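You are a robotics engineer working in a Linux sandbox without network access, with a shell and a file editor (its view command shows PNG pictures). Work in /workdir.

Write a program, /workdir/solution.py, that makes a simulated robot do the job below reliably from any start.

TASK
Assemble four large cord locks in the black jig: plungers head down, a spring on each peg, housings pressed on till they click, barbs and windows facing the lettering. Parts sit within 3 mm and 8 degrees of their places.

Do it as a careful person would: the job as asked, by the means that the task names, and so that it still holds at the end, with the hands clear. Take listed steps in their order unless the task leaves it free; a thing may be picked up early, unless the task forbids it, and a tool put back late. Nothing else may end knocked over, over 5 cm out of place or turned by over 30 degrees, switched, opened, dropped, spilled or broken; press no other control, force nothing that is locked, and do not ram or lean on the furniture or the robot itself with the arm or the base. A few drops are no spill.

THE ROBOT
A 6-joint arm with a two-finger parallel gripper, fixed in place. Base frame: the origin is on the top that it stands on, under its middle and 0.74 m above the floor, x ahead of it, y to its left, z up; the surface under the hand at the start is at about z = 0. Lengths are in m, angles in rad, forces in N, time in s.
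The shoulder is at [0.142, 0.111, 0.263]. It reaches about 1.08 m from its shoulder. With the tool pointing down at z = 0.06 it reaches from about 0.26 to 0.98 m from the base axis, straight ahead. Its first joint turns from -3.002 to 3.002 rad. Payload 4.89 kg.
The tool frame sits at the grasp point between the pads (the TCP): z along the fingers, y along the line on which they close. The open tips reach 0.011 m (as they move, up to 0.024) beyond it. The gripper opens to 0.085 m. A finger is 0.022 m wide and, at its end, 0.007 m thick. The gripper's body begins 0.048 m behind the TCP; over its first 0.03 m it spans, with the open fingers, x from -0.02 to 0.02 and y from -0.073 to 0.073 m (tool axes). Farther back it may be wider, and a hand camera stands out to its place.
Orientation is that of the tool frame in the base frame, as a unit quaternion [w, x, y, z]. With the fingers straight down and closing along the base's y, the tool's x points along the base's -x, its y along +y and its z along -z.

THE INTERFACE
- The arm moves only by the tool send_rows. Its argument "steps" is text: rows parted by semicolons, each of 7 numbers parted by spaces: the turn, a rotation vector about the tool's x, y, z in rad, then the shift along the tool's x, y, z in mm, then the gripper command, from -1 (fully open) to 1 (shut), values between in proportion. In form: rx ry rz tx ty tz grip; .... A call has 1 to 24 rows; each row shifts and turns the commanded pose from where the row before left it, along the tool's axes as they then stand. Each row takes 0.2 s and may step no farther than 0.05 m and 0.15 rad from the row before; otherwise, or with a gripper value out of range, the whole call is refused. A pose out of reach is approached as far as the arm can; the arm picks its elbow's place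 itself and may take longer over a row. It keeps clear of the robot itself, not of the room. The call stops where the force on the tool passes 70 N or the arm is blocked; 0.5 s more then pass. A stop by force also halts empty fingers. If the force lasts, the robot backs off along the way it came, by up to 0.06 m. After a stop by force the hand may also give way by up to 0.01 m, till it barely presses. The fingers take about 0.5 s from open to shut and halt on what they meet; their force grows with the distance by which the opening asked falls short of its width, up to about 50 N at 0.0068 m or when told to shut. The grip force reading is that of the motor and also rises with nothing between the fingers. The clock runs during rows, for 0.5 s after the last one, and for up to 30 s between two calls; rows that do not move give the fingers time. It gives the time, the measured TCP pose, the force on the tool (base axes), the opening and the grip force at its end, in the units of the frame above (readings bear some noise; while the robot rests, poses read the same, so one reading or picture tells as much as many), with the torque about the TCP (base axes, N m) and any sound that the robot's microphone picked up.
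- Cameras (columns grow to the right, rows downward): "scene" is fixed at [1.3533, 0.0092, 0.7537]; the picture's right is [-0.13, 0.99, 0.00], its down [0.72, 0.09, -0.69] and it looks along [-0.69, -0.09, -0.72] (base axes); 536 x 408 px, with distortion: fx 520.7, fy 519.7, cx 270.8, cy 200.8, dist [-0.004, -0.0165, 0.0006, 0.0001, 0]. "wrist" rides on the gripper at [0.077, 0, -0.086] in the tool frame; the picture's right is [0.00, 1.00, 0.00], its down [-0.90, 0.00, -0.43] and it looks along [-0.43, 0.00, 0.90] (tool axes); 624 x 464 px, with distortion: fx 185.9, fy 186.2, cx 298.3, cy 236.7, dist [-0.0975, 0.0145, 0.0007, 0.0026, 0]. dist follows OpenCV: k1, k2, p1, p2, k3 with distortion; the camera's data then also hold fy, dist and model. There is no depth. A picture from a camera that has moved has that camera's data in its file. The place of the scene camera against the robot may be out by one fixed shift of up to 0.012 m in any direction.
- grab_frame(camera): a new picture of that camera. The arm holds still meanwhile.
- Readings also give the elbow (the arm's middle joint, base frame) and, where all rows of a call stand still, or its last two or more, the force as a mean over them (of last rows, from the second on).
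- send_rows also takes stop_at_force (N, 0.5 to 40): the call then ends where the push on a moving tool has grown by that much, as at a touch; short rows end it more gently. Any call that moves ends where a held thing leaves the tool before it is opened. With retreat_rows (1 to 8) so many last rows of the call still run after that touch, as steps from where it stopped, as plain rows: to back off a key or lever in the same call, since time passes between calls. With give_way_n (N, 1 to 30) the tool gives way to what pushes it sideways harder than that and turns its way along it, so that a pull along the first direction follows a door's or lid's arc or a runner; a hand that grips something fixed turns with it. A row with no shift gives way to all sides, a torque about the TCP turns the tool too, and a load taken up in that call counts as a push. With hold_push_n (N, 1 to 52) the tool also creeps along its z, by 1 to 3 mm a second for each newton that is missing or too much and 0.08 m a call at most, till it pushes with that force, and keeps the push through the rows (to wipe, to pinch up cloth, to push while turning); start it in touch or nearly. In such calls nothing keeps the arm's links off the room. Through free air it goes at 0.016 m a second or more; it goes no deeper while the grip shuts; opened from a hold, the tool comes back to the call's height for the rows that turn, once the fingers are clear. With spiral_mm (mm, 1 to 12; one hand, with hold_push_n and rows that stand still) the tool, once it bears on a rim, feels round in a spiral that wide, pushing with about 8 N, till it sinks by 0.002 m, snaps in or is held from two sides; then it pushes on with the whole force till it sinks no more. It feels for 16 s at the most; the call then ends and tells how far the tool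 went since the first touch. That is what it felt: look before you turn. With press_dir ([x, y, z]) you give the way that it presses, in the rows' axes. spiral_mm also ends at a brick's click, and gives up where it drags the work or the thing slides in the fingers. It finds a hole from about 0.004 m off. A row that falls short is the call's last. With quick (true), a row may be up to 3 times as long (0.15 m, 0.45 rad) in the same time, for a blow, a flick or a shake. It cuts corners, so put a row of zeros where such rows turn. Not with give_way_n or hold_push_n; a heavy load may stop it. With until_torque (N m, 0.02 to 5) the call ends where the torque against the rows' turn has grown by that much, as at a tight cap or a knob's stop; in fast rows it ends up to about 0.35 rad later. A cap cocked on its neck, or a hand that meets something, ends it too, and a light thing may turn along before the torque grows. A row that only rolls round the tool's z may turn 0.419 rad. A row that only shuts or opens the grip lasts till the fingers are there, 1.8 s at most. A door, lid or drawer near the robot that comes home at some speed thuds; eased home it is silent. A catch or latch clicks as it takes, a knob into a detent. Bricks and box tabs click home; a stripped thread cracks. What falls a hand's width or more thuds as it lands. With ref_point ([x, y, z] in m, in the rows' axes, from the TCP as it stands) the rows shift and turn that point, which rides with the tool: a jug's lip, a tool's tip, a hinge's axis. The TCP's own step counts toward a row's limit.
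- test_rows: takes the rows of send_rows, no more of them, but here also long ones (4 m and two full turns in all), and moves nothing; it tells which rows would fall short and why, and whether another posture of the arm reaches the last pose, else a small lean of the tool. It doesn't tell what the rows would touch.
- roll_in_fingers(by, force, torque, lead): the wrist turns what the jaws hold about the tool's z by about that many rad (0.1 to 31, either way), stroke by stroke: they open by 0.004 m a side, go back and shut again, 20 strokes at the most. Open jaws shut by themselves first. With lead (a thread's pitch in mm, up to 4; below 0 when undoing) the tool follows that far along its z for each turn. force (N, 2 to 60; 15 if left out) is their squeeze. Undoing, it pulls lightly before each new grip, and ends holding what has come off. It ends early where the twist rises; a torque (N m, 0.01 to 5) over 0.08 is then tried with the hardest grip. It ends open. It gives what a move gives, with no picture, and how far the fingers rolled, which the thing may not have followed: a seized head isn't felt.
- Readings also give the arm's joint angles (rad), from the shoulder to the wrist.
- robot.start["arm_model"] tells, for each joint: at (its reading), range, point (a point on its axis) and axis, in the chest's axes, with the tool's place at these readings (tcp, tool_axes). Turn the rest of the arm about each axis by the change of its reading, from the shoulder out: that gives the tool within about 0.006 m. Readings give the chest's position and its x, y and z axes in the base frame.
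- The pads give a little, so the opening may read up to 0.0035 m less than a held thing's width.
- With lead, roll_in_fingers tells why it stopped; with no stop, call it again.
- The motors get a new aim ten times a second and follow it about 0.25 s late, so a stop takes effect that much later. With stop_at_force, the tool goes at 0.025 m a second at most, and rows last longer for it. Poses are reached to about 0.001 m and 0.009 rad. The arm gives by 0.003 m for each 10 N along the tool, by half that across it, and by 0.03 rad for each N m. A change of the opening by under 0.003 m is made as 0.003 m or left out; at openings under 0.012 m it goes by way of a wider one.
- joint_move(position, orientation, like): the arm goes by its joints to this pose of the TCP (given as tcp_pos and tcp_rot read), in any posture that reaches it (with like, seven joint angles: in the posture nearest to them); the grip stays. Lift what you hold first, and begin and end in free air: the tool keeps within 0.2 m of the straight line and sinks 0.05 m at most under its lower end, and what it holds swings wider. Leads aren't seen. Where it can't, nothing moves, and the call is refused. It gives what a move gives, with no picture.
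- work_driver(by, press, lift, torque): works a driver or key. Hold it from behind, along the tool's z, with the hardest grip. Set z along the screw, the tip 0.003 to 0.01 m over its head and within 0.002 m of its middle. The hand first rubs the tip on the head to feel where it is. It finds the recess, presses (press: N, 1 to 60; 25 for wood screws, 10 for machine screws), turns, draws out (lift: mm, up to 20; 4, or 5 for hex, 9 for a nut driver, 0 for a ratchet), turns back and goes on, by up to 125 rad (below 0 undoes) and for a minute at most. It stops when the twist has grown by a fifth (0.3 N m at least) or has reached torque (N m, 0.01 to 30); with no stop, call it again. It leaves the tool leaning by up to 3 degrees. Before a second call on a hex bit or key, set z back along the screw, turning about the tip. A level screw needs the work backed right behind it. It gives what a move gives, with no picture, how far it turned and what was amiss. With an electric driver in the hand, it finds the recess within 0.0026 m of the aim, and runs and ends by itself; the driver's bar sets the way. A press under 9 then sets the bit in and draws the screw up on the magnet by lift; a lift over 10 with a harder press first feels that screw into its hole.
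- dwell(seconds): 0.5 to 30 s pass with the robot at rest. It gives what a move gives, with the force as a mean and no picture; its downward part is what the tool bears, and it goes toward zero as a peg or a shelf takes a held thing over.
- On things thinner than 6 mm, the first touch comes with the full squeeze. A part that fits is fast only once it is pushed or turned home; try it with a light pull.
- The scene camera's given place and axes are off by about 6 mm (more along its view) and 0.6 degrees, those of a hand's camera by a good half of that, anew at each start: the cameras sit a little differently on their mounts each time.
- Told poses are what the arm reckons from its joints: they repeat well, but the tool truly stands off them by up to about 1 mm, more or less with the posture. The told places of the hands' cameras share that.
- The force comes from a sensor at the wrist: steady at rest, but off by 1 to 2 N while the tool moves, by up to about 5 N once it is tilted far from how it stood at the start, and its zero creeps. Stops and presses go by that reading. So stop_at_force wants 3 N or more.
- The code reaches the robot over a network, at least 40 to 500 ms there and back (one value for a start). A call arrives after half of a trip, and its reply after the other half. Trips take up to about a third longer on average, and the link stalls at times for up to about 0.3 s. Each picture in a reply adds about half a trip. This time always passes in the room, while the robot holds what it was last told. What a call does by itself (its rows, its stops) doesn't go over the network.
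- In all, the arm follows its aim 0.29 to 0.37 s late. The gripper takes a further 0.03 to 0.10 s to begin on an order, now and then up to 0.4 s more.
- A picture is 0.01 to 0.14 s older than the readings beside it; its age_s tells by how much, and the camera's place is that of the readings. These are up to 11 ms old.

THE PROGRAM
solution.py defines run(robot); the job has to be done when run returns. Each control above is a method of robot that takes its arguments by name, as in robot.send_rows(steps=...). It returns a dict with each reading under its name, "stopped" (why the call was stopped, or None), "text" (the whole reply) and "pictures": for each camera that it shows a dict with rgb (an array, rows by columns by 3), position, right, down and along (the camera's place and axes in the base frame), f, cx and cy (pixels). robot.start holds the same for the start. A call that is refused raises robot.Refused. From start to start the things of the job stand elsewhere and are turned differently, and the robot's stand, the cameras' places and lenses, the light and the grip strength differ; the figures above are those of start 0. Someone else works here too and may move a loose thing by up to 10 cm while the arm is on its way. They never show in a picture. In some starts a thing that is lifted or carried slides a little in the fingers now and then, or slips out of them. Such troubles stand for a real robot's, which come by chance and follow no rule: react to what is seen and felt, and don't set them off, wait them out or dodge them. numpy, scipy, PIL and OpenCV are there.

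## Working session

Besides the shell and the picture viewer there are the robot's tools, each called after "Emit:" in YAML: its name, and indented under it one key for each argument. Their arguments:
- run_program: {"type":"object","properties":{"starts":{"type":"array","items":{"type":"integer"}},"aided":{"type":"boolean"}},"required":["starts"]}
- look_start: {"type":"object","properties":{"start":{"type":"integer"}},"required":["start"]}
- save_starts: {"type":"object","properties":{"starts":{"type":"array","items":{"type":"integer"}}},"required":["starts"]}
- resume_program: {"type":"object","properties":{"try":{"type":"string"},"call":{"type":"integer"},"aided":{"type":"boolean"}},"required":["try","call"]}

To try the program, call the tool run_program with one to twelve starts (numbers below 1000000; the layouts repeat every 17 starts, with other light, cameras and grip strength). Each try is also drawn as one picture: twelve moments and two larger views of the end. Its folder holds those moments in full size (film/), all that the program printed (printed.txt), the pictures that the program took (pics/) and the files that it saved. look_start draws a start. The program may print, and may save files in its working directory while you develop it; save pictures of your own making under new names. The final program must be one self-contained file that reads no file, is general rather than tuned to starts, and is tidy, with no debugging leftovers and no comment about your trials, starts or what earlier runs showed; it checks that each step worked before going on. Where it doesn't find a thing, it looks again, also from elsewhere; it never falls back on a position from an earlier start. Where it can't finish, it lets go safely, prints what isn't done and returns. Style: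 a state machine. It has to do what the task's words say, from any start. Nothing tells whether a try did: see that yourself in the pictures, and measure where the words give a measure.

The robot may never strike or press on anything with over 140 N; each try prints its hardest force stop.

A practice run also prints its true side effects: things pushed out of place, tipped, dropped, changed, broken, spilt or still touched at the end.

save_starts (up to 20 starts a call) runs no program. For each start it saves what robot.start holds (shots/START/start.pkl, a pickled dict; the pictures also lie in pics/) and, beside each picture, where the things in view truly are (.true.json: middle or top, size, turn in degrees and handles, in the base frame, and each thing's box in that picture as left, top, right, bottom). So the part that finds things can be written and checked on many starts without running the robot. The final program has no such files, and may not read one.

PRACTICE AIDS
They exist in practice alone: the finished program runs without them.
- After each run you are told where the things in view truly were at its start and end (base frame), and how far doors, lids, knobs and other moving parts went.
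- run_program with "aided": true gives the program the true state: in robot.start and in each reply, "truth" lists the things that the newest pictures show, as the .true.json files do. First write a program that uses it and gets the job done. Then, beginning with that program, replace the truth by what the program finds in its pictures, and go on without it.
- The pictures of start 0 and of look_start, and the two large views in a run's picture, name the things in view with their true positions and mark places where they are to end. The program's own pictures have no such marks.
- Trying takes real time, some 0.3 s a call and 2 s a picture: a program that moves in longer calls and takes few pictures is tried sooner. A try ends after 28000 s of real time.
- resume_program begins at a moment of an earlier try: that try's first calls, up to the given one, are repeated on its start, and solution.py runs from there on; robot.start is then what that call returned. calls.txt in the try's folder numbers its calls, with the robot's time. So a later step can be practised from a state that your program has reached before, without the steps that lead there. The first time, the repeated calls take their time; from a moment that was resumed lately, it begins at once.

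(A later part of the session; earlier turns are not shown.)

```bash
cd /workdir; cat src/a_geometry.py src/b_arm.py
```

```text
"""Assembles four cord locks in the jig: plungers, then springs, then housings.

Lengths are in metres; a pose is a 4 x 4 matrix in the robot's base frame.
"""
from dataclasses import dataclass, field
from enum import Enum, auto
from functools import cached_property, lru_cache
from itertools import product
from typing import Callable

import cv2
import numpy as np
from scipy import ndimage
from scipy.optimize import least_squares
from scipy.spatial import cKDTree
from scipy.spatial.transform import Rotation

MM = 0.001
DEG = np.pi / 180
EX, EY, EZ = np.eye(3)


# ---------------------------------------------------------------- geometry

def unit(v):
    v = np.asarray(v, float)
    return v / np.maximum(np.sqrt(np.einsum("...i,...i", v, v)), 1e-12)[..., None]


def shift(x=0.0, y=0.0, z=0.0):
    pose = np.eye(4)
    pose[:3, 3] = x, y, z
    return pose


def turn(rotvec):
    pose = np.eye(4)
    pose[:3, :3] = cv2.Rodrigues(np.asarray(rotvec, float))[0]
    return pose


def frame(axes, origin):
    pose = np.eye(4)
    pose[:3, :3], pose[:3, 3] = axes, origin
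    return pose


def inverse(pose):
    return frame(pose[:3, :3].T, -pose[:3, 3] @ pose[:3, :3])


def carry(pose, points):
    return np.asarray(points, float) @ pose[:3, :3].T + pose[:3, 3]


def rotvec_of(matrix):
    return Rotation.from_matrix(matrix[:3, :3]).as_rotvec()


def nudge(pose, step):
    """The pose turned about its own origin by step[3:] and shifted by step[:3]."""
    return frame(turn(step[3:])[:3, :3] @ pose[:3, :3], pose[:3, 3] + step[:3])


def raised(pose, height):
    return shift(0, 0, height) @ pose


def gap(start, end):
    """The step that nudges one pose onto another."""
    return np.r_[end[:3, 3] - start[:3, 3], rotvec_of(end[:3, :3] @ start[:3, :3].T)]


def apart(first, second):
    """The level distance between places."""
    return np.linalg.norm((first - second)[..., :2], axis=-1)


def heading(pose):
    return np.arctan2(pose[1, 0], pose[0, 0])


def slant(direction):
    """The angle from the vertical."""
    return np.arccos(np.clip(direction[2], -1, 1))


def on_table(x, y, yaw, z=0.0):
    return shift(x, y, z) @ turn(EZ * yaw)


def tool_pose(position, yaw, tilt=0.0):
    """Fingers down, the camera looking towards yaw; a tilt swings the fingers that way too."""
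    return shift(*position) @ turn(EZ * yaw) @ turn(EY * (np.pi - tilt))


class Box:
    def __init__(self, pose, low, high):
        low, high = np.asarray(low, float), np.asarray(high, float)
        self.pose = pose @ shift(*(low + high) / 2)
        self.half = np.abs(high - low) / 2

    def local(self, points):
        return (points - self.pose[:3, 3]) @ self.pose[:3, :3]

    def corners(self):
        return carry(self.pose, (np.indices((2, 2, 2)).reshape(3, -1).T * 2 - 1) * self.half)

    def distance(self, points):
        x, y, z = (np.abs(along) - half for along, half in zip(np.moveaxis(self.local(points), -1, 0), self.half))
        outside = np.sqrt(np.maximum(x, 0) ** 2 + np.maximum(y, 0) ** 2 + np.maximum(z, 0) ** 2)
        return outside + np.minimum(np.maximum(np.maximum(x, y), z), 0)

    def hides(self, eye, points):
        """Which of the points lie behind or in the box, seen from the eye."""
        enter, leave = 0.0, 1.0
        for start, end, half in zip(self.local(eye), np.moveaxis(self.local(points), -1, 0), self.half):
            way = end - start + 1e-12
            a, b = (-half - start) / way, (half - start) / way
            enter, leave = np.maximum(enter, np.minimum(a, b)), np.minimum(leave, np.maximum(a, b))
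        return enter < leave


# ---------------------------------------------------------------- the arm

FULL_OPENING = 0.085
CAMERA_IN_TOOL = shift(0.077, 0.0, -0.086) @ turn(-EY * 0.4449) @ turn(EZ * np.pi / 2)


def tip_reach(opening):
    """How far the fingertips stand beyond the TCP: they swing forward as they close."""
    return np.interp(opening, [0.0, 0.02, 0.045, 0.06, 0.075, 0.085], [0.0243, 0.024, 0.0218, 0.019, 0.015, 0.0113])


def hand_boxes(tool, opening, margin=0.0):
    """The pads, the links behind them and the palm."""
    inner, tip = opening / 2, tip_reach(opening)
    spans = [((0.020, -0.040, -0.150), (0.040, -0.047))]
    for side in (1, -1):
        spans += [((0.011, side * inner, tip - 0.0375), (side * (inner + 0.007), tip)),
                  ((0.0135, side * (inner + 0.003), tip - 0.050), (side * (inner + 0.015), tip - 0.014)),
                  ((0.020, side * (inner / 2 + 0.005), -0.095), (side * (inner * 0.55 + 0.050), tip - 0.040))]
    boxes = [Box(tool, (-x, y0, z0), (x, y1, z1)) for (x, y0, z0), (y1, z1) in spans]
    for box in boxes:
        box.half += margin
    return boxes


@lru_cache
def hand_bulk(opening):
    """All that can touch something, the wrist and the camera included, as boxes in the tool frame and their corners."""
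    boxes = hand_boxes(np.eye(4), opening) + [Box(np.eye(4), (-0.0375, -0.045, -0.16), (0.0375, 0.045, -0.078)),
                                              Box(np.eye(4), (0.02, -0.03, -0.125), (0.10, 0.03, -0.075))]
    return boxes, np.concatenate([box.corners() for box in boxes])


def underside(tool, opening):
    """The height of the hand's lowest point."""
    return tool[2, 3] + (hand_bulk(opening)[1] @ tool[2, :3]).min()


class Linkage:
    """Where the arm's links stand for a tool pose, in its elbow-up posture."""
    UPPER_ARM, FOREARM, SIDE_STEP, WRIST_LINK, WRIST_ACROSS, HAND = 0.425, 0.392, 0.134, 0.1, 0.127, 0.242
    ROLL_LIMIT = 3.0

    def __init__(self, start):
        self.shoulder = np.add(start["chest position"], start["arm_model"]["point"][0])

    def _wrist(self, pose):
        centre = pose[:3, 3] - self.HAND * pose[:3, 2]
        out = centre - self.shoulder
        pan = np.arctan2(out[1], out[0]) - np.arcsin(min(1.0, self.SIDE_STEP / np.hypot(*out[:2])))
        side = np.array([-np.sin(pan), np.cos(pan), 0.0])
        return centre, side, unit(np.cross(pose[:3, 2], side))

    def roll(self, pose):
        """The last joint's angle."""
        link = self._wrist(pose)[2]
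        return np.arctan2(link @ pose[:3, 1], -link @ pose[:3, 0])

    def _joints(self, pose):
        centre, side, link = self._wrist(pose)
        knuckle = centre - self.WRIST_LINK * link
        wrist = knuckle - self.WRIST_ACROSS * side
        return centre, knuckle, wrist, side

    def spare_reach(self, pose):
        centre, knuckle, wrist, _ = self._joints(pose)
        span = np.linalg.norm(wrist - self.shoulder)
        inmost = min(np.hypot(*point[:2]) for point in (pose[:3, 3], centre, knuckle))
        return min(self.UPPER_ARM + self.FOREARM - span, span - 0.25, inmost - 0.26)

    def reaches(self, pose):
        return self.spare_reach(pose) > 6 * MM and abs(self.roll(pose)) < self.ROLL_LIMIT

    def spheres(self, pose):
        """Centres and radii of spheres that cover the wrist and the forearm."""
        centre, knuckle, wrist, side = self._joints(pose)
        out = wrist - self.shoulder
        span = np.linalg.norm(out)
        along = (self.UPPER_ARM ** 2 - self.FOREARM ** 2 + span ** 2) / (2 * span)
        rise = np.sqrt(max(self.UPPER_ARM ** 2 - along ** 2, 0.0))
        elbow = self.shoulder + along * out / span + rise * unit(np.cross(out, side))
        axis, link = pose[:3, 2], unit(centre - knuckle)
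        centres = [centre + 0.08 * axis, centre + 0.04 * axis, centre, centre - 0.03 * axis,
                   centre - 0.05 * link, knuckle, knuckle - 0.03 * link, knuckle - 0.06 * side,
                   wrist, wrist - 0.02 * side]
        centres += [wrist + share * (elbow - wrist) for share in (0.12, 0.24, 0.36, 0.5)]
        return np.array(centres), np.full(len(centres), 0.05)

    def path(self, start, end):
        """Poses along a straight line; the hand rolls the way that its last joint allows."""
        swing = np.cross(start[:3, 2], end[:3, 2])
        swing = unit(swing) * np.arctan2(np.linalg.norm(swing), start[:3, 2] @ end[:3, 2])
        travel = end[:3, 3] - start[:3, 3]
        first, last = self.roll(start), self.roll(end)
        pan = np.arccos(np.clip(self._wrist(start)[1] @ self._wrist(end)[1], -1, 1))
        turning = np.linalg.norm(swing) + abs(last - first) + pan
        count = int(max(np.linalg.norm(travel) / 0.04, turning / 0.13)) + 1
        poses = []
        for share in np.arange(1, count + 1) / count:
            pose = nudge(start, share * np.r_[travel, swing])
            poses.append(pose @ turn(EZ * (first + share * (last - first) - self.roll(pose))))
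        return poses


class Arm:
    """Moves the tool by rows, and keeps track of the pose that they command."""
    FREE_STRIDE, LOADED_STRIDE = 0.042, 0.016

    def __init__(self, robot):
        self.robot = robot
        self.linkage = Linkage(robot.start)
        self.reading = robot.start
        self.aim = self.pose
        self.opening = FULL_OPENING
        self.stride = self.FREE_STRIDE
        self.snaps = 0

    @property
    def pose(self):
        w, x, y, z = self.reading["tcp_rot"]
        return frame(Rotation.from_quat([x, y, z, w]).as_matrix(), self.reading["tcp_pos"])

    @property
    def width(self):
        return self.reading["gripper_width"]

    @property
    def force(self):
        return np.array(self.reading["contact_force"])

    @property
    def fell_short(self):
        return "out of reach" in self.reading["text"]

    def _send(self, poses, **options):
        grip = float(np.clip(1 - 2 * self.opening / FULL_OPENING, -1, 1))
        rows = []
        for before, after in zip([self.aim] + poses, poses):
            step = inverse(before) @ after
            rows.append(" ".join(f"{v:.5f}" for v in (*rotvec_of(step), *step[:3, 3] / MM, grip)))
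        self.reading = self.robot.send_rows(steps="; ".join(rows), **options)
        self.snaps += "snap" in str(self.reading.get("heard"))

    def follow(self, stops, **options):
        """Runs through the poses, with rows between those that lie far apart. False if something stopped the arm."""
        poses = []
        for before, after in zip([self.aim] + stops, stops):
            step = gap(before, after)
            count = int(max(np.linalg.norm(step[:3]) / self.stride, np.linalg.norm(step[3:]) / 0.135)) + 1
            poses += [nudge(before, step * (k + 1) / count) for k in range(count)]
        for first in range(0, len(poses), 24):
            batch = poses[first:first + 24]
            self._send(batch, **options)
            if self.reading["stopped"] or self.fell_short:
                self.aim = self.pose
                return False
            miss = gap(batch[-1], self.pose)
            size = max(np.linalg.norm(miss[:3]) / MM, np.linalg.norm(miss[3:]) / 0.012)
            self.aim = nudge(batch[-1], np.interp(size, (0.6, 1.6), (0.3, 1.0)) * miss)
        return True

    def move(self, *goals, rest=1):
        poses, start = [], self.aim
        for goal in goals:
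            poses += self.linkage.path(start, goal)
            start = goal
        return self.follow(poses + [start] * rest)

    def settle(self, goal):
        """Comes down on a pose, again if need be, till the tool stands close to it."""
        for _ in range(5):
            if not self.move(raised(goal, 4 * MM), goal, rest=2):
                return False
            if np.linalg.norm(gap(self.pose, goal)[:2]) < 0.35 * MM:
                break
        return True

    def feel(self, goal, force, stride=1 * MM):
        """Creeps straight to the goal, or up to the first touch. Gives the distance that was left."""
        start, step = self.aim, gap(self.aim, goal)
        length = np.linalg.norm(step[:3])
        count = int(length / stride) + 1
        if self.follow([nudge(start, step * (k + 1) / count) for k in range(count)], stop_at_force=force):
            return 0.0
        left = gap(self.pose, goal)[:3] @ unit(step[:3])
        self.aim = nudge(goal, -step * left / length)
        return max(left, 1e-6)

    def push(self, force):
        self._send([self.aim] * 12, hold_push_n=force)
        self.aim = self.pose

    def back_off(self, direction, distance):
        """Draws the hand straight back; the first stretch takes up what it was pressed in by."""
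        start = self.aim
        for stretch in (min(distance, 0.02), distance):
            self.move(nudge(start, np.r_[direction * stretch, 0, 0, 0]))

    def set_opening(self, opening):
        self.opening = opening
        self.follow([self.aim])

    def picture(self, camera="wrist"):
        return self.robot.grab_frame(camera=camera)["pictures"][camera]
```

```bash
cd /workdir; cat src/g_plan.py
```

```text
# ---------------------------------------------------------------- planning among the things

TRAVEL_HEIGHT = 0.065
STEEPEST_TOOL = 62 * DEG


@dataclass
class Grasp:
    """A way to hold a part: its pose in the tool frame, and from where the hand comes."""
    held: np.ndarray
    width: float
    away: np.ndarray
    cost: float
    opening: float = 0.0

    def tool(self, part_pose):
        return part_pose @ inverse(self.held)


def grasp_at(part, grip, side, pitch, across, depth):
    """The grip's point lies so far across the pads and so far behind their tips."""
    closing = side * part.pose[:3, :3] @ grip.axis
    down = unit(closing * closing[2] - EZ)
    tool = (frame(np.c_[np.cross(closing, down), closing, down], carry(part.pose, grip.point))
            @ turn(EY * pitch) @ shift(-across, 0, depth - tip_reach(grip.width)))
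    margin = min(depth, 11 * MM - abs(across))
    cost = grip.cost + 2.0 * grip.margin / margin + 0.02 * abs(across) / MM + 0.5 * slant(-tool[:3, 2])
    return Grasp(inverse(tool) @ part.pose, grip.width, -down, cost)


def straight_grasps(part):
    """The grasps from straight above by which an upright part goes into the jig."""
    grip = part.shape.grips[0]
    return [grasp_at(part, grip, side, 0.0, 0.0, grip.depths[0]) for side in (1, -1)]


def all_grasps(part):
    grasps = []
    for grip, side in product(part.shape.grips, (1, -1)):
        if abs(part.pose[2, :3] @ grip.axis) > 0.8:
            continue
        for pitch in np.array([0, 12, 25, 35, 45, 55, -12, -25, -35, -45, -55]) * DEG:
            for across, depth in product(np.array([0, 3, 5, 6.5, 8, 9.2, -3, -5, -6.5, -8, -9.2]) * MM, grip.depths):
                if 11 * MM - abs(across) >= grip.margin:
                    grasp = grasp_at(part, grip, side, pitch, across, depth)
                    if stands_clear(grasp.tool(part.pose), grip.width, part.ground + 0.35 * MM):
                        grasps.append(grasp)
    return grasps


def stands_clear(tool, opening, height):
    return slant(-tool[:3, 2]) < STEEPEST_TOOL and underside(tool, opening) > height


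def set_down_options(part, rests):
    """Cost, grasp and index of the rest, for the grasps that can set the part down in one of these attitudes."""
    options = []
    for grasp, (index, rest) in product(all_grasps(part), enumerate(rests)):
        tool = grasp.tool(rest)
        if stands_clear(tool, grasp.width, -1.3 * MM) and stands_clear(tool, grasp.width + 12 * MM, -1.3 * MM):
            drop = max(0.0, 0.5 - underside(tool, grasp.width) / MM)
            options.append((grasp.cost + 0.25 * drop + 0.5 * slant(-tool[:3, 2]), grasp, index))
    return sorted(options, key=lambda option: option[0])


def onward_grasps(part):
    """The grasps by which a part that rests so is best taken next."""
    if part.upright:
        return straight_grasps(part)
    return [grasp for _, grasp, _ in set_down_options(part, part.shape.upright())[:2]]


class Bench:
    """What is known to stand on the table, and the room that it leaves the arm."""

    def __init__(self, linkage):
        self.linkage = linkage
        self.jig = None
        self.locks = [Lock(slot) for slot in SLOTS]
        self.racks, self.loose, self.walls = [], [], []
        self.clutter = self.spots = self.used_spots = np.zeros((0, 3))
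        self.bulk_map = None

    def bulk_distance(self, points):
        """How far these points lie from the nearest bulky thing."""
        plan, distances = self.bulk_map
        return sample(distances, plan.cells(points))

    @property
    def blocks(self):
        return [self.jig, *self.racks] if self.jig else []

    @property
    def fitted(self):
        return [part for lock in self.locks for part in lock.parts]

    @property
    def checked(self):
        return [part for lock in self.locks if not lock.doubtful for part in lock.parts]

    @property
    def spring_rack(self):
        return next((rack for rack in self.racks if rack.shape is SPRING_RACK), None)

    def pins(self):
        """The poses of springs on the rack's pins."""
        rack = self.spring_rack
        return [rack.pose @ on_table(x, 0, np.pi / 2, SPRING_RACK.size[2] + SPRING.half[2]) for x in PINS] if rack else []

    def on_pin(self, spring):
        return any(apart(spring.place, pin[:3, 3]) < 3 * MM for pin in self.pins())

    def seat(self, lock, shape):
        """Where a part belongs: the plunger in the slot, the others over the plunger as it was measured."""
        place = carry(self.jig.pose, (lock.slot, 0, 0)) if shape is PLUNGER else lock.parts[0].place
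        return on_table(*place[:2], heading(self.jig.pose), shape.seat_height)

    def lies_on(self, lock, part):
        """Whether a loose part reaches into the space above a lock's slot."""
        space = Box(self.jig.pose @ shift(lock.slot), (-0.026, -0.017, 0.023), (0.026, 0.017, 0.08))
        return space.distance(part.points()).min() < 0

    def boxes(self):
        return [box for block in self.blocks for box in block.boxes()]

    def floor(self, plan):
        """The height of the surface in each cell."""
        heights = np.zeros(plan.shape)
        for block in self.blocks:
            heights[block.boxes()[0].distance(plan.at(1 * MM)) < 0] = block.shape.size[2]
        return heights

    def floors_near(self, point, margin):
        """The heights of the surfaces that something near this point may rest on."""
        near = [block for block in self.blocks if block.boxes()[0].distance(np.r_[point[:2], 5 * MM]) < margin]
        return [0.0] + [floor for block in near for floor in block.shape.floors]

    def ground_under(self, part):
        lowest = part.points()[:, 2].min()
        return max([0.0] + [floor for floor in self.floors_near(part.place, 2 * MM) if floor < lowest + 2 * MM])

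    def open_table(self, plan, margin):
        """The cells in the arm's range that keep this margin from bulky things."""
        cells = (self.bulk_distance(plan.points) > margin + 5 * MM) & (np.linalg.norm(plan.points, axis=-1) > 0.27)
        return cells & np.all([cells] + [wall.distance(plan.points) > 0 for wall in self.walls], 0)

    def cloud(self, without=None):
        things = [thing for thing in self.blocks + self.loose + self.fitted if thing is not without]
        return np.concatenate([self.clutter, *(thing.points() for thing in things)])

    def surroundings(self, part):
        """The points that a hand may meet at a part: neither its ground nor what is inside it."""
        cloud = self.cloud(without=part)
        cloud = cloud[(apart(cloud, part.place) < 0.3) & (cloud[:, 2] > part.ground + 0.5 * MM)]
        return cloud[~part.shape.solid(carry(inverse(part.pose), cloud))]

    def room(self, tool, opening, cloud):
        """The hand's least distance from the things, up to 30 mm; below zero where the arm cannot stand so."""
        if not self.linkage.reaches(tool):
            return -1.0
        boxes, corners = hand_bulk(opening)
        centres, radii = self.linkage.spheres(tool)
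        room = min(30 * MM, (centres[:, 2] - radii).min() - 0.035)
        for wall in self.walls:
            room = min(room, wall.distance(carry(tool, corners)).min() - 6 * MM, (wall.distance(centres) - radii).min() - 0.015)
        cloud = cloud[cloud[:, 2] > underside(tool, opening) - room]
        tall = cloud[cloud[:, 2] > 0.06]
        if len(tall):
            room = min(room, (np.linalg.norm(tall - centres[:, None], axis=-1) - radii[:, None]).min() - 0.01)
        local = (cloud - tool[:3, 3]) @ tool[:3, :3]
        local = local[((local > corners.min(0) - room) & (local < corners.max(0) + room)).all(1)]
        return min([room] + [box.distance(local).min() for box in boxes if len(local)])

    def route(self, start, goal, opening, overhang):
        """Waypoints up, across and down, as low as the things on the way allow; None if there is no such way."""
        cloud = self.cloud()
        for level in TRAVEL_HEIGHT + overhang + np.array([0, 0.02, 0.05, 0.09, 0.15, 0.24]):
            ends = [raised(pose, max(0.0, level - underside(pose, opening))) for pose in (start, goal)]
            if all(underside(pose, opening) > TRAVEL_HEIGHT + overhang - 5 * MM
                   and self.room(pose, opening, cloud + EZ * overhang) > 8 * MM for pose in self.linkage.path(*ends)):
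                return [*ends, goal]
        return None

    def viewpoint(self, target, eye, yaw, lowest):
        """A tool pose that shows the target from as near to the eye as can be, the camera turned towards yaw."""
        cloud, sight = self.cloud(), eye - target
        steps = lattice((-0.6,) * 3, (0.6,) * 3, 0.15).reshape(-1, 3)
        along = steps @ unit(sight)
        strays = np.hypot(np.linalg.norm(steps - np.outer(along, unit(sight)), axis=1), np.where(along > 0, 0.5, 2) * along)
        stances = list(product(np.arange(-150, 181, 30) * DEG, np.array([0, 12, 25, 38, -12, -25, -38]) * DEG))
        axes = np.array([(tool_pose((0, 0, 0), yaw + swing, tilt) @ CAMERA_IN_TOOL)[:3, :3] for swing, tilt in stances])
        eyes = eye + steps * np.linalg.norm(sight)
        x, y, z = np.einsum("ei,sij->jes", target - eyes, axes)
        shown = (np.abs(x) < 1.05 * z) & (y > -0.8 * z) & (y < 0.02 * z)
        costs = strays[:, None] + [0.06 * abs(swing) + 0.12 * abs(tilt) for swing, tilt in stances]
        for e, s in np.argwhere(shown)[np.argsort(costs[shown])]:
            tool = frame(axes[s], eyes[e]) @ inverse(CAMERA_IN_TOOL)
            if (underside(tool, FULL_OPENING) > lowest and self.linkage.reaches(raised(tool, 0.06))
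                    and self.room(tool, FULL_OPENING, cloud) > 14 * MM):
                return tool
        return None

    def approach_room(self, part, grasp, cloud):
        """Picks the opening for a grasp, and gives the room that the hand has on its way in."""
        tool = grasp.tool(part.pose)
        if not self.linkage.reaches(raised(tool, 0.08)):
            return -1.0
        rooms = {}
        closed = self.room(tool, grasp.width, cloud)
        if min(self.room(tool @ shift(slip), grasp.width, part.points()) for slip in (-1.5 * MM, 1.5 * MM)) < -0.8 * MM:
            return -1.0
        for opening in grasp.width + np.array([12, 8, 5.5]) * MM:
            if closed > -3 * MM and underside(tool, opening) > part.ground + 0.3 * MM:
                poses = [nudge(tool, np.r_[grasp.away * back, 0, 0, 0]) for back in (0, 0.012, 0.035)]
                rooms[opening] = min(closed, *(self.room(pose, opening, cloud) for pose in poses),
                                     1 * MM + self.room(tool, opening, part.points()))
        grasp.opening = max(rooms, key=rooms.get, default=0.0)
        return rooms.get(grasp.opening, -1.0)

    def best_transfer(self, part, options, destination, least_room):
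        """Of the options (cost, grasp, way to rest), the cheapest for which there is room at both ends."""
        cloud = self.surroundings(part)
        best, least, refused = None, np.inf, 0
        for cost, grasp, rest in sorted(options, key=lambda option: option[0])[:1200]:
            if cost >= least or refused > 12:
                break
            room = self.approach_room(part, grasp, cloud)
            cost += 0.5 * max(0.0, 4 - room / MM)
            if room > least_room and cost < least:
                target = destination(grasp, rest)
                if target is None:
                    refused += 1
                else:
                    best, least = (grasp, target), cost
        return best

    def free_place(self, part, grasp, rest, onward=()):
        """Where the held part can be set down in this attitude, with space all around it and for the onward grasps."""
        cloud = self.cloud(without=part)
        distances = cKDTree(cloud[:, :2]).query(self.spots[:, :2])[0]
        uses = (apart(self.spots[:, None], self.used_spots) < 0.015).sum(1)
        costs = (apart(self.spots, part.place) + 0.5 * apart(self.spots, self.jig.place)
                 + 8 * np.maximum(0.07 - distances, 0) + 0.02 * uses)
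        roll = self.linkage.roll(grasp.tool(part.pose))

        def roomy(grasp, target):
            return all(self.room(raised(grasp.tool(target), height), grasp.width + 12 * MM, cloud) > 10 * MM
                       for height in (0, 0.04, 0.09))

        spots = self.spots[np.argsort(costs)]
        for spot in [*spots[:12], *spots[12:200:10]]:
            targets = [on_table(*spot[:2], yaw) @ rest for yaw in np.arange(0, 360, 20) * DEG]
            for target in sorted(targets, key=lambda pose: abs(self.linkage.roll(grasp.tool(pose)) - roll / 2)):
                if roomy(grasp, target) and (not onward or any(roomy(later, target) for later in onward)):
                    return target
        return None

    def plan_set_down(self, part, rests, least_room):
        """A grasp and a free place that bring the part into one of these attitudes."""
        onward = [onward_grasps(Thing(part.shape, rest)) for rest in rests]
        return self.best_transfer(part, set_down_options(part, rests),
                                  lambda grasp, index: self.free_place(part, grasp, rests[index], onward[index]), least_room)

    def plan_move(self, part):
        """A way to stand the part up on a free spot or, failing that, to lay it there."""
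        return (self.plan_set_down(part, part.shape.upright(), 1.5 * MM)
                or self.plan_set_down(part, part.shape.flat(), -1 * MM))

    def plan_fitting(self, part, seat):
        """A grasp and a pose that bring the part to its seat. Only a spring may be fitted by a slanting hand."""
        cloud, pose = self.cloud(without=part), part.pose
        seats = [seat @ seat_turn for seat_turn in part.shape.seat_turns]

        def seat_with_room(grasp, seat):
            tool = grasp.tool(seat)
            roomy = all(self.room(raised(tool, height), opening, cloud) > 0.4 * MM
                        for height, opening in ((0, grasp.width), (0, grasp.opening), (0.05, grasp.opening)))
            return seat if roomy else None

        for grasps, twin in product([straight_grasps] * part.upright + [all_grasps] * (part.shape is SPRING), part.shape.twins):
            part.pose = pose @ twin
            options = [(grasp.cost + 0.5 * slant(-tool[:3, 2]) + 0.02 * abs(self.linkage.roll(tool)), grasp, seat)
                       for grasp, seat in product(grasps(part), seats) for tool in [grasp.tool(seat)]
                       if slant(-tool[:3, 2]) < STEEPEST_TOOL]
            plan = self.best_transfer(part, options, seat_with_room, (1.5 if grasps is straight_grasps else 0.8) * MM)
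            if plan:
                return plan
        part.pose = pose
        return None
```

```bash
cd /workdir; cat src/h_look.py src/i_hands.py
```

```text
# ---------------------------------------------------------------- going about and looking

class Setback(Exception):
    """A step did not work as planned."""


class Scout:
    """Takes the hand across the table and keeps the bench up to date with what its camera shows."""

    def __init__(self, robot):
        self.arm = Arm(robot)
        self.bench = Bench(self.arm.linkage)
        self.mount = Mount()
        self.area = np.eye(4)
        self.lowest = 0.13
        self.fixtures = 0.0

    def way_to(self, goal, overhang=0.0):
        """Waypoints to the goal, by way of the jig if need be; None if there is no free way."""
        start, opening = self.arm.aim, max(self.arm.opening, round(self.arm.width, 3))
        middle = tool_pose(carry(self.area, (-0.08, 0, 0.2)), heading(self.area))
        for stations in ([start, goal], [start, middle, goal]):
            legs = [self.bench.route(*leg, opening, overhang) for leg in zip(stations, stations[1:])]
            if all(legs):
                return sum(legs, [])
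        return None

    def travel(self, goal, overhang=0.0):
        stops = self.way_to(goal, overhang)
        if not stops or not self.arm.move(*stops, rest=2):
            raise Setback("stopped on the way" if stops else "no free way")

    def snap(self):
        return View(self.arm.picture(), self.mount, self.arm.width)

    def look(self, target, sight, yaw):
        """A list with the view of the target from the end of the sight vector; empty if the camera cannot get there."""
        tool = self.bench.viewpoint(target, target + sight, yaw, self.lowest)
        if self.arm.opening != FULL_OPENING:
            self.arm.set_opening(FULL_OPENING)
        stops = tool is not None and self.way_to(tool)
        if stops and not self.arm.move(*stops, rest=2) and not self.arm.fell_short:
            raise Setback("stopped on the way")
        return [self.snap()] if stops else []

    def look_in_area(self, target, sight, yaw):
        return self.look(carry(self.area, target), self.area[:3, :3] @ sight, heading(self.area) + yaw * DEG)

    def handy_yaw(self, pose):
        """That direction along a thing in which the wrist is least wound up."""
        yaws = heading(pose), heading(pose) + np.pi
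        return min(yaws, key=lambda yaw: abs(self.arm.linkage.roll(tool_pose(pose[:3, 3], yaw))))

    def spot_jig(self, guess):
        """Looks down on a guess from high up. True if the jig is there; the leaflet is then known as well."""
        self.area = on_table(*guess[:2, 3], self.handy_yaw(guess))
        self.lowest = 0.29
        views = [view for x in (-0.16, -0.02) for view in self.look_in_area((x + 0.1, 0, 0), (-0.1, 0, 0.40), 0)]
        yaws = heading(self.area) + np.arange(-12, 13, 2) * DEG
        score, pose = find_bars(JIG, Plan(self.area, (-0.2, -0.1), (0.2, 0.1), 2 * MM), views, yaws)[0]
        if score < 0.5:
            return False
        self.area = pose
        self.bench.jig = Thing(JIG, pose)
        self.bench.walls = find_leaflet(Plan(pose, (-0.5, -0.4), (0.5, 0.4), 3 * MM), views, pose[:3, 3])
        return True

    def overview(self, wide):
        """Views that cover the table around the jig."""
        self.lowest, views = 0.125, []
        stations = (-0.38, -0.2, 0.0, 0.2, 0.38) if wide else (-0.29, -0.1, 0.09, 0.28)
        rows = (-0.27, -0.08, 0.08, 0.27) if wide else (-0.17, 0.0, 0.17)
        for index, x in enumerate(stations):
            for y in rows[::(-1) ** index]:
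                if all(wall.distance(carry(self.area, (0, y, 0))) > 0.05 and wall.distance(carry(self.area, (0, y, 0.24))) > 0.13
                       for wall in self.bench.walls):
                    views += self.look_in_area((x, y, 0), (0, 0, 0.235), 0 if x < 0.15 else 150)
        return views

    def lock_views(self, locks):
        """Views of these locks, from high enough to clear what may lie on them."""
        self.lowest = 0.065
        return [view for lock in locks for view in self.views_around(self.bench.seat(lock, PLUNGER), PLUNGER.looks[0], 0.14)]

    def table_plan(self, pitch):
        return Plan(self.area, (-0.48, -0.39), (0.48, 0.39), pitch)

    def map_obstacles(self, views):
        """Finds the racks, the clutter and the free spots; from then on the hand may come low."""
        bench, plan = self.bench, self.table_plan(3 * MM)
        bench.racks = find_racks(plan, views, bench.jig.boxes())
        bench.clutter, bare, bulky = find_clutter(plan, views, bench.blocks, bench.walls)
        bench.bulk_map = plan, (ndimage.distance_transform_edt(~bulky) * plan.pitch).astype(np.float32)
        spots = plan.points[::7, ::7][~plan.grown(~bare, 0.035)[::7, ::7]]
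        spots = spots[bench.bulk_distance(spots) > 0.08]
        bench.spots = spots[[bench.linkage.spare_reach(tool_pose(spot + EZ * 0.1, 0)) > 0.05 for spot in spots]]
        self.lowest = 0.034

    def map_table(self, views, thorough=False):
        """Finds the obstacles and the loose parts; stray springs are sought only if some are missing."""
        bench = self.bench
        self.map_obstacles(views)
        bench.loose = [Thing(SPRING, pin, merit=0.9) for pin in bench.pins() if not pin_is_bare(pin[:3, 3], views)]
        self.note_parts(find_parts(self.table_plan(3 * MM), views, bench, thorough) + bench.fitted)
        if sum(part.shape is SPRING for part in bench.loose + bench.fitted) < len(SLOTS):
            self.note_parts(find_springs(self.table_plan(2 * MM), views, bench, 8, self.fixtures))

    def note_fixtures(self, views):
        """Remembers what looks like a spring and is none, such as screws and writing."""
        plan = self.table_plan(2 * MM)
        self.fixtures = cv2.dilate(steel_map(plan, views, self.bench)[0], disc(2))

    def note_parts(self, parts):
        """Adds parts to the bench; what was taken for clutter at their places is explained by them."""
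        bench = self.bench
        for part in parts:
            clear = cKDTree(part.points()[:, :2]).query(bench.clutter[:, :2], distance_upper_bound=0.02)[0] > 9 * MM
            bench.clutter = bench.clutter[clear | (bench.clutter[:, 2] > 0.0125)]
        bench.loose += [part for part in parts if part not in bench.fitted]

    def calibrate_on(self, views, reaches):
        """Fits the camera's place, together with the jig and the parts that rest level on the table."""
        bench = self.bench
        parts = [part for part in bench.loose if part.shape is not SPRING and part.merit > 0.62 and part.place[2] < 0.016]
        things = [[JIG, on_table(*bench.jig.place[:2], heading(bench.jig.pose)), spread_of(10, 0.2, 0.05, 5)]]
        things += [[part.shape, part.levelled(), spread_of(3, 0.2, 1, 5)] for part in parts]
        calibrate(self.mount, things, views, reaches)
        for thing, (_, pose, _) in zip([bench.jig, *parts], things):
            thing.pose = pose
        bench.jig.pose = on_table(*bench.jig.place[:2], heading(bench.jig.pose))

    def jig_views(self):
        """Close views of the jig from all around."""
        stances = [((0.06, 0, 0.02), (0.03, 0, 0.12), 150), ((0, 0, 0.02), (0, 0, 0.14), 90), ((0, 0, 0.012), (0, -0.09, 0.11), 90),
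                   ((0.05, 0, 0.02), (-0.04, 0, 0.12), 0), ((-0.06, 0, 0.02), (-0.03, 0, 0.12), 0),
                   ((0, 0, 0.012), (0, 0.09, 0.11), -90), ((0, 0, 0.02), (0, 0, 0.14), -90)]
        return [view for stance in stances for view in self.look_in_area(*stance)]

    def views_around(self, pose, leans, distance=0.105):
        """Views of a place from directions that lean so many degrees along and across the thing there."""
        yaw = self.handy_yaw(pose)
        sights = [turn(EZ * yaw)[:3, :3] @ (np.tan(along * DEG), np.tan(across * DEG), 1) for along, across in leans]
        return [view for sight in sights for view in self.look(pose[:3, 3], sight * distance, yaw)]

    def rescan(self, centre, views):
        """Finds the white parts around a place anew."""
        bench = self.bench
        found = find_parts(Plan(on_table(*centre[:2], 0), (-0.075, -0.075), (0.075, 0.075), 2 * MM), views, bench, thorough=True)
        found = [part for part in found if apart(part.place, centre) < 0.055]
        bench.loose = [part for part in bench.loose if part.shape is SPRING or apart(part.place, centre) > 0.045
                       and all(apart(part.place, other.place) > 0.012 for other in found)]
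        self.note_parts(found)
        return found

    def inspect(self, part):
        """Looks closely where a part was seen. Gives what is there now, or None."""
        if part.shape is not SPRING:
            seen = self.inspect_white(part)
        else:
            self.bench.loose.remove(part)
            seen = self.inspect_pin(part) if self.bench.on_pin(part) else self.inspect_stray(part)
        if seen:
            seen.ground = self.bench.ground_under(seen)
            if seen.upright:
                seen.pose = on_table(*seen.place[:2], heading(seen.pose), seen.place[2])
            elif seen.shape is not SPRING and np.abs(seen.points() - carry(seen.levelled(), seen.shape.skin)).max() < 1.2 * MM:
                seen.pose = seen.levelled()
        return seen

    def inspect_white(self, part):
        """Adds views till the part is found and its sides are told apart."""
        views, seen = [], None
        for leans in part.shape.looks:
            views += self.views_around(part.pose, leans)
            seen = nearest(self.rescan(part.place, views), part.place, LIKELY)
            if seen:
                part = seen
                if read_marks(seen, views, self.bench.boxes()) > 1.2 or seen.shape is PLUNGER and not seen.upright:
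                    break
        return seen

    def inspect_pin(self, spring):
        """Measures the rack again, and with it the pin that the spring stands on."""
        bench, rack = self.bench, self.bench.spring_rack
        views = self.views_around(spring.pose @ turn(EZ * np.pi / 2), SPRING.looks[0], distance=0.12)
        seen = fit_block(SPRING_RACK, rack.pose, views)
        if seen.agreement < 0.35 or apart(seen.place, rack.place) > 6 * MM:
            raise Setback("the spring rack is not where it was")
        moved = on_table(*seen.place[:2], heading(seen.pose)) @ inverse(rack.pose)
        for thing in [spring, rack, *(part for part in bench.loose if part.shape is SPRING and bench.on_pin(part))]:
            thing.pose = moved @ thing.pose
        if pin_is_bare(spring.place, views):
            return None
        bench.loose.append(spring)
        return spring

    def inspect_stray(self, spring):
        views, plan = [], Plan(on_table(*spring.place[:2], 0), (-0.025, -0.025), (0.025, 0.025), 1 * MM)
        for leans in SPRING.looks:
            views += self.views_around(spring.pose @ turn(EZ * np.pi / 2), leans, distance=0.09)
            seen = nearest(find_springs(plan, views, self.bench, 3), spring.place, 0.42)
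            if seen:
                self.note_parts([seen])
                return seen
        return None


def nearest(parts, place, least_merit):
    """The well-seen part at or close to a place, if there is one."""
    parts = [part for part in parts if part.merit > least_merit and apart(part.place, place) < 0.022]
    return min(parts, key=lambda part: apart(part.place, place), default=None)


# ---------------------------------------------------------------- handling the parts

OVERHANG = 0.016


class Worker(Scout):
    """Picks parts up, sets them down and fits them."""

    def __init__(self, robot):
        super().__init__(robot)
        self.load = None

    def check_load(self):
        part, grasp = self.load
        if not -2 * MM < self.arm.width - grasp.width < 1.6 * MM:
            raise Setback(f"the {part.shape.name} is not in the fingers as it should be")

    def still_there(self, part):
        view = self.snap()
        seen = fit_pose(part.shape, part.pose, [view], spread_of(3, 0.2, 1, 8), boxes=self.bench.boxes())
        return seen.agreement > 0.25 and np.linalg.norm(seen.place - part.place) < 2.5 * MM

    def pick(self, part, grasp):
        arm, tool = self.arm, grasp.tool(part.pose)
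        hover = nudge(tool, np.r_[grasp.away * 0.035, 0, 0, 0])
        arm.set_opening(grasp.opening)
        self.travel(hover)
        if part.shape is not SPRING and not self.still_there(part):
            raise Setback(f"the {part.shape.name} has moved")
        if not arm.settle(hover) or arm.feel(tool, 4, stride=2 * MM) > 1.5 * MM:
            raise Setback("something is in the way of the fingers")
        if underside(tool, grasp.width) < part.ground + 2 * MM:
            if arm.feel(raised(tool, part.ground - 2.5 * MM - underside(tool, grasp.opening)), 3):
                tool = raised(tool, underside(arm.pose, grasp.opening) - part.ground)
            arm.settle(tool)
        miss = gap(arm.pose, tool)[:3] @ tool[:3, :3]
        grasp.held = shift(miss[0], 0, miss[2]) @ grasp.held
        arm.set_opening(0.0)
        self.load = part, grasp
        self.check_load()
        self.bench.loose.remove(part)
        arm.stride = arm.LOADED_STRIDE
        arm.move(raised(arm.aim, 0.02))
        self.check_load()

    def carry_to(self, tool):
        self.travel(tool, OVERHANG)
        self.check_load()

    def release(self):
        arm, (_, grasp) = self.arm, self.load
        arm.set_opening(grasp.opening)
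        self.load, arm.stride = None, arm.FREE_STRIDE
        arm.back_off(EZ, 0.04)

    def set_down(self, target):
        """Lowers the held part till it touches the table, and lets go."""
        arm, (part, grasp) = self.arm, self.load
        tool = grasp.tool(target)
        self.bench.used_spots = np.r_[self.bench.used_spots, [target[:3, 3]]]
        self.carry_to(raised(tool, 0.035))
        left = arm.feel(raised(tool, 6 * MM), 3, stride=2 * MM)
        if left > 6 * MM:
            self.bench.spots = self.bench.spots[apart(self.bench.spots, target[:3, 3]) > 0.08]
            raise Setback("the free spot is taken")
        if not left:
            arm.feel(raised(tool, -5 * MM), 3)
        self.check_load()
        self.release()
        part.pose = target
        self.bench.loose.append(part)

    def move_part(self, part, grasp, target):
        self.pick(part, grasp)
        self.set_down(target)

    def seat(self, target):
        """Lowers the held part into its place, feeling around for it where it stops short."""
        arm, (part, grasp) = self.arm, self.load
        shape, tool = part.shape, grasp.tool(target)
        self.carry_to(raised(tool, shape.entry + 8 * MM))
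        for offset in shape.search:
            goal = shift(*target[:3, :2] @ offset * MM) @ tool
            if not arm.settle(raised(goal, shape.entry)):
                raise Setback("stopped above the jig")
            left = arm.feel(raised(goal, -2 * MM), shape.seat_force, stride=1.25 * MM)
            self.check_load()
            if left - 2 * MM < shape.seat_play:
                self.release()
                return
        raise Setback(f"the {shape.name} does not go in")

    def sits_well(self, part, seat):
        """Whether a part is in its seat. A spring is felt for; the others are measured, and must face the lettering."""
        if part.shape is SPRING:
            excess = self.touch_top(part)
            self.arm.back_off(EZ, 0.03)
            return abs(excess) < 3 * MM
        views, boxes = [], self.bench.jig.boxes()
        for leans in part.shape.looks:
            views += self.views_around(seat, leans)
            seen = fit_pose(part.shape, seat, views, spread_of(2, 2, 8, 8), (4, 3, 2, 1.5, 1, 1), boxes)
            if read_marks(seen, views, boxes) > 1.2 and seen.agreement > 0.4:
                break
        part.pose, miss = seen.pose, gap(seat, seen.pose)
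        return seen.agreement > 0.4 and np.linalg.norm(miss[:3]) < 2.2 * MM and np.linalg.norm(miss[3:]) < 6 * DEG

    def touch_top(self, part):
        """Feels down on a part with shut fingers. Gives how much higher than its top they stop."""
        arm, top = self.arm, part.place[2] + part.shape.half[2]
        tool = tool_pose(np.r_[part.place[:2], top + tip_reach(0)], self.handy_yaw(self.bench.jig.pose))
        arm.set_opening(0.0)
        self.travel(raised(tool, 0.028))
        if not arm.feel(raised(tool, 0.012), 4, stride=4 * MM):
            arm.settle(raised(tool, 8 * MM))
            arm.feel(raised(tool, -4 * MM), 3)
        return underside(arm.pose, 0.0) - top

    def press(self, housing):
        """Presses on a housing, harder and harder, till it clicks."""
        arm, before = self.arm, self.arm.snaps
        if abs(self.touch_top(housing)) < 3 * MM:
            for force in (20, 32, 44, 52, 52):
                if arm.snaps == before:
                    arm.push(force)
        arm.back_off(EZ, 0.04)
        return arm.snaps > before

    def free_hand(self):
        """Gets the hand clear and empty; what it still holds is set down on the table."""
        arm = self.arm
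        if self.load and (self.load[0] in self.bench.loose or arm.width < 2 * MM):
            self.release()
        arm.back_off(EZ, max(0.005, TRAVEL_HEIGHT + OVERHANG - underside(arm.aim, arm.opening)))
        if self.load:
            part, grasp = self.load
            grasp.width, grasp.opening = arm.width, arm.width + 12 * MM
            rests = sorted(part.shape.upright() + part.shape.flat(), key=lambda rest: slant(-grasp.tool(rest)[:3, 2])
                           + (not stands_clear(grasp.tool(rest), grasp.width, -2 * MM)))
            target = self.bench.free_place(Thing(part.shape, arm.pose @ grasp.held), grasp, rests[0])
            self.set_down(part.pose if target is None else target)

    def let_go(self):
        """Lowers what the hand holds till it touches, opens, and draws back."""
        if self.load:
            self.arm.feel(raised(self.arm.aim, -underside(self.arm.aim, self.arm.opening)), 3, stride=2 * MM)
            self.release()
        self.arm.back_off(EZ, 0.08)
```

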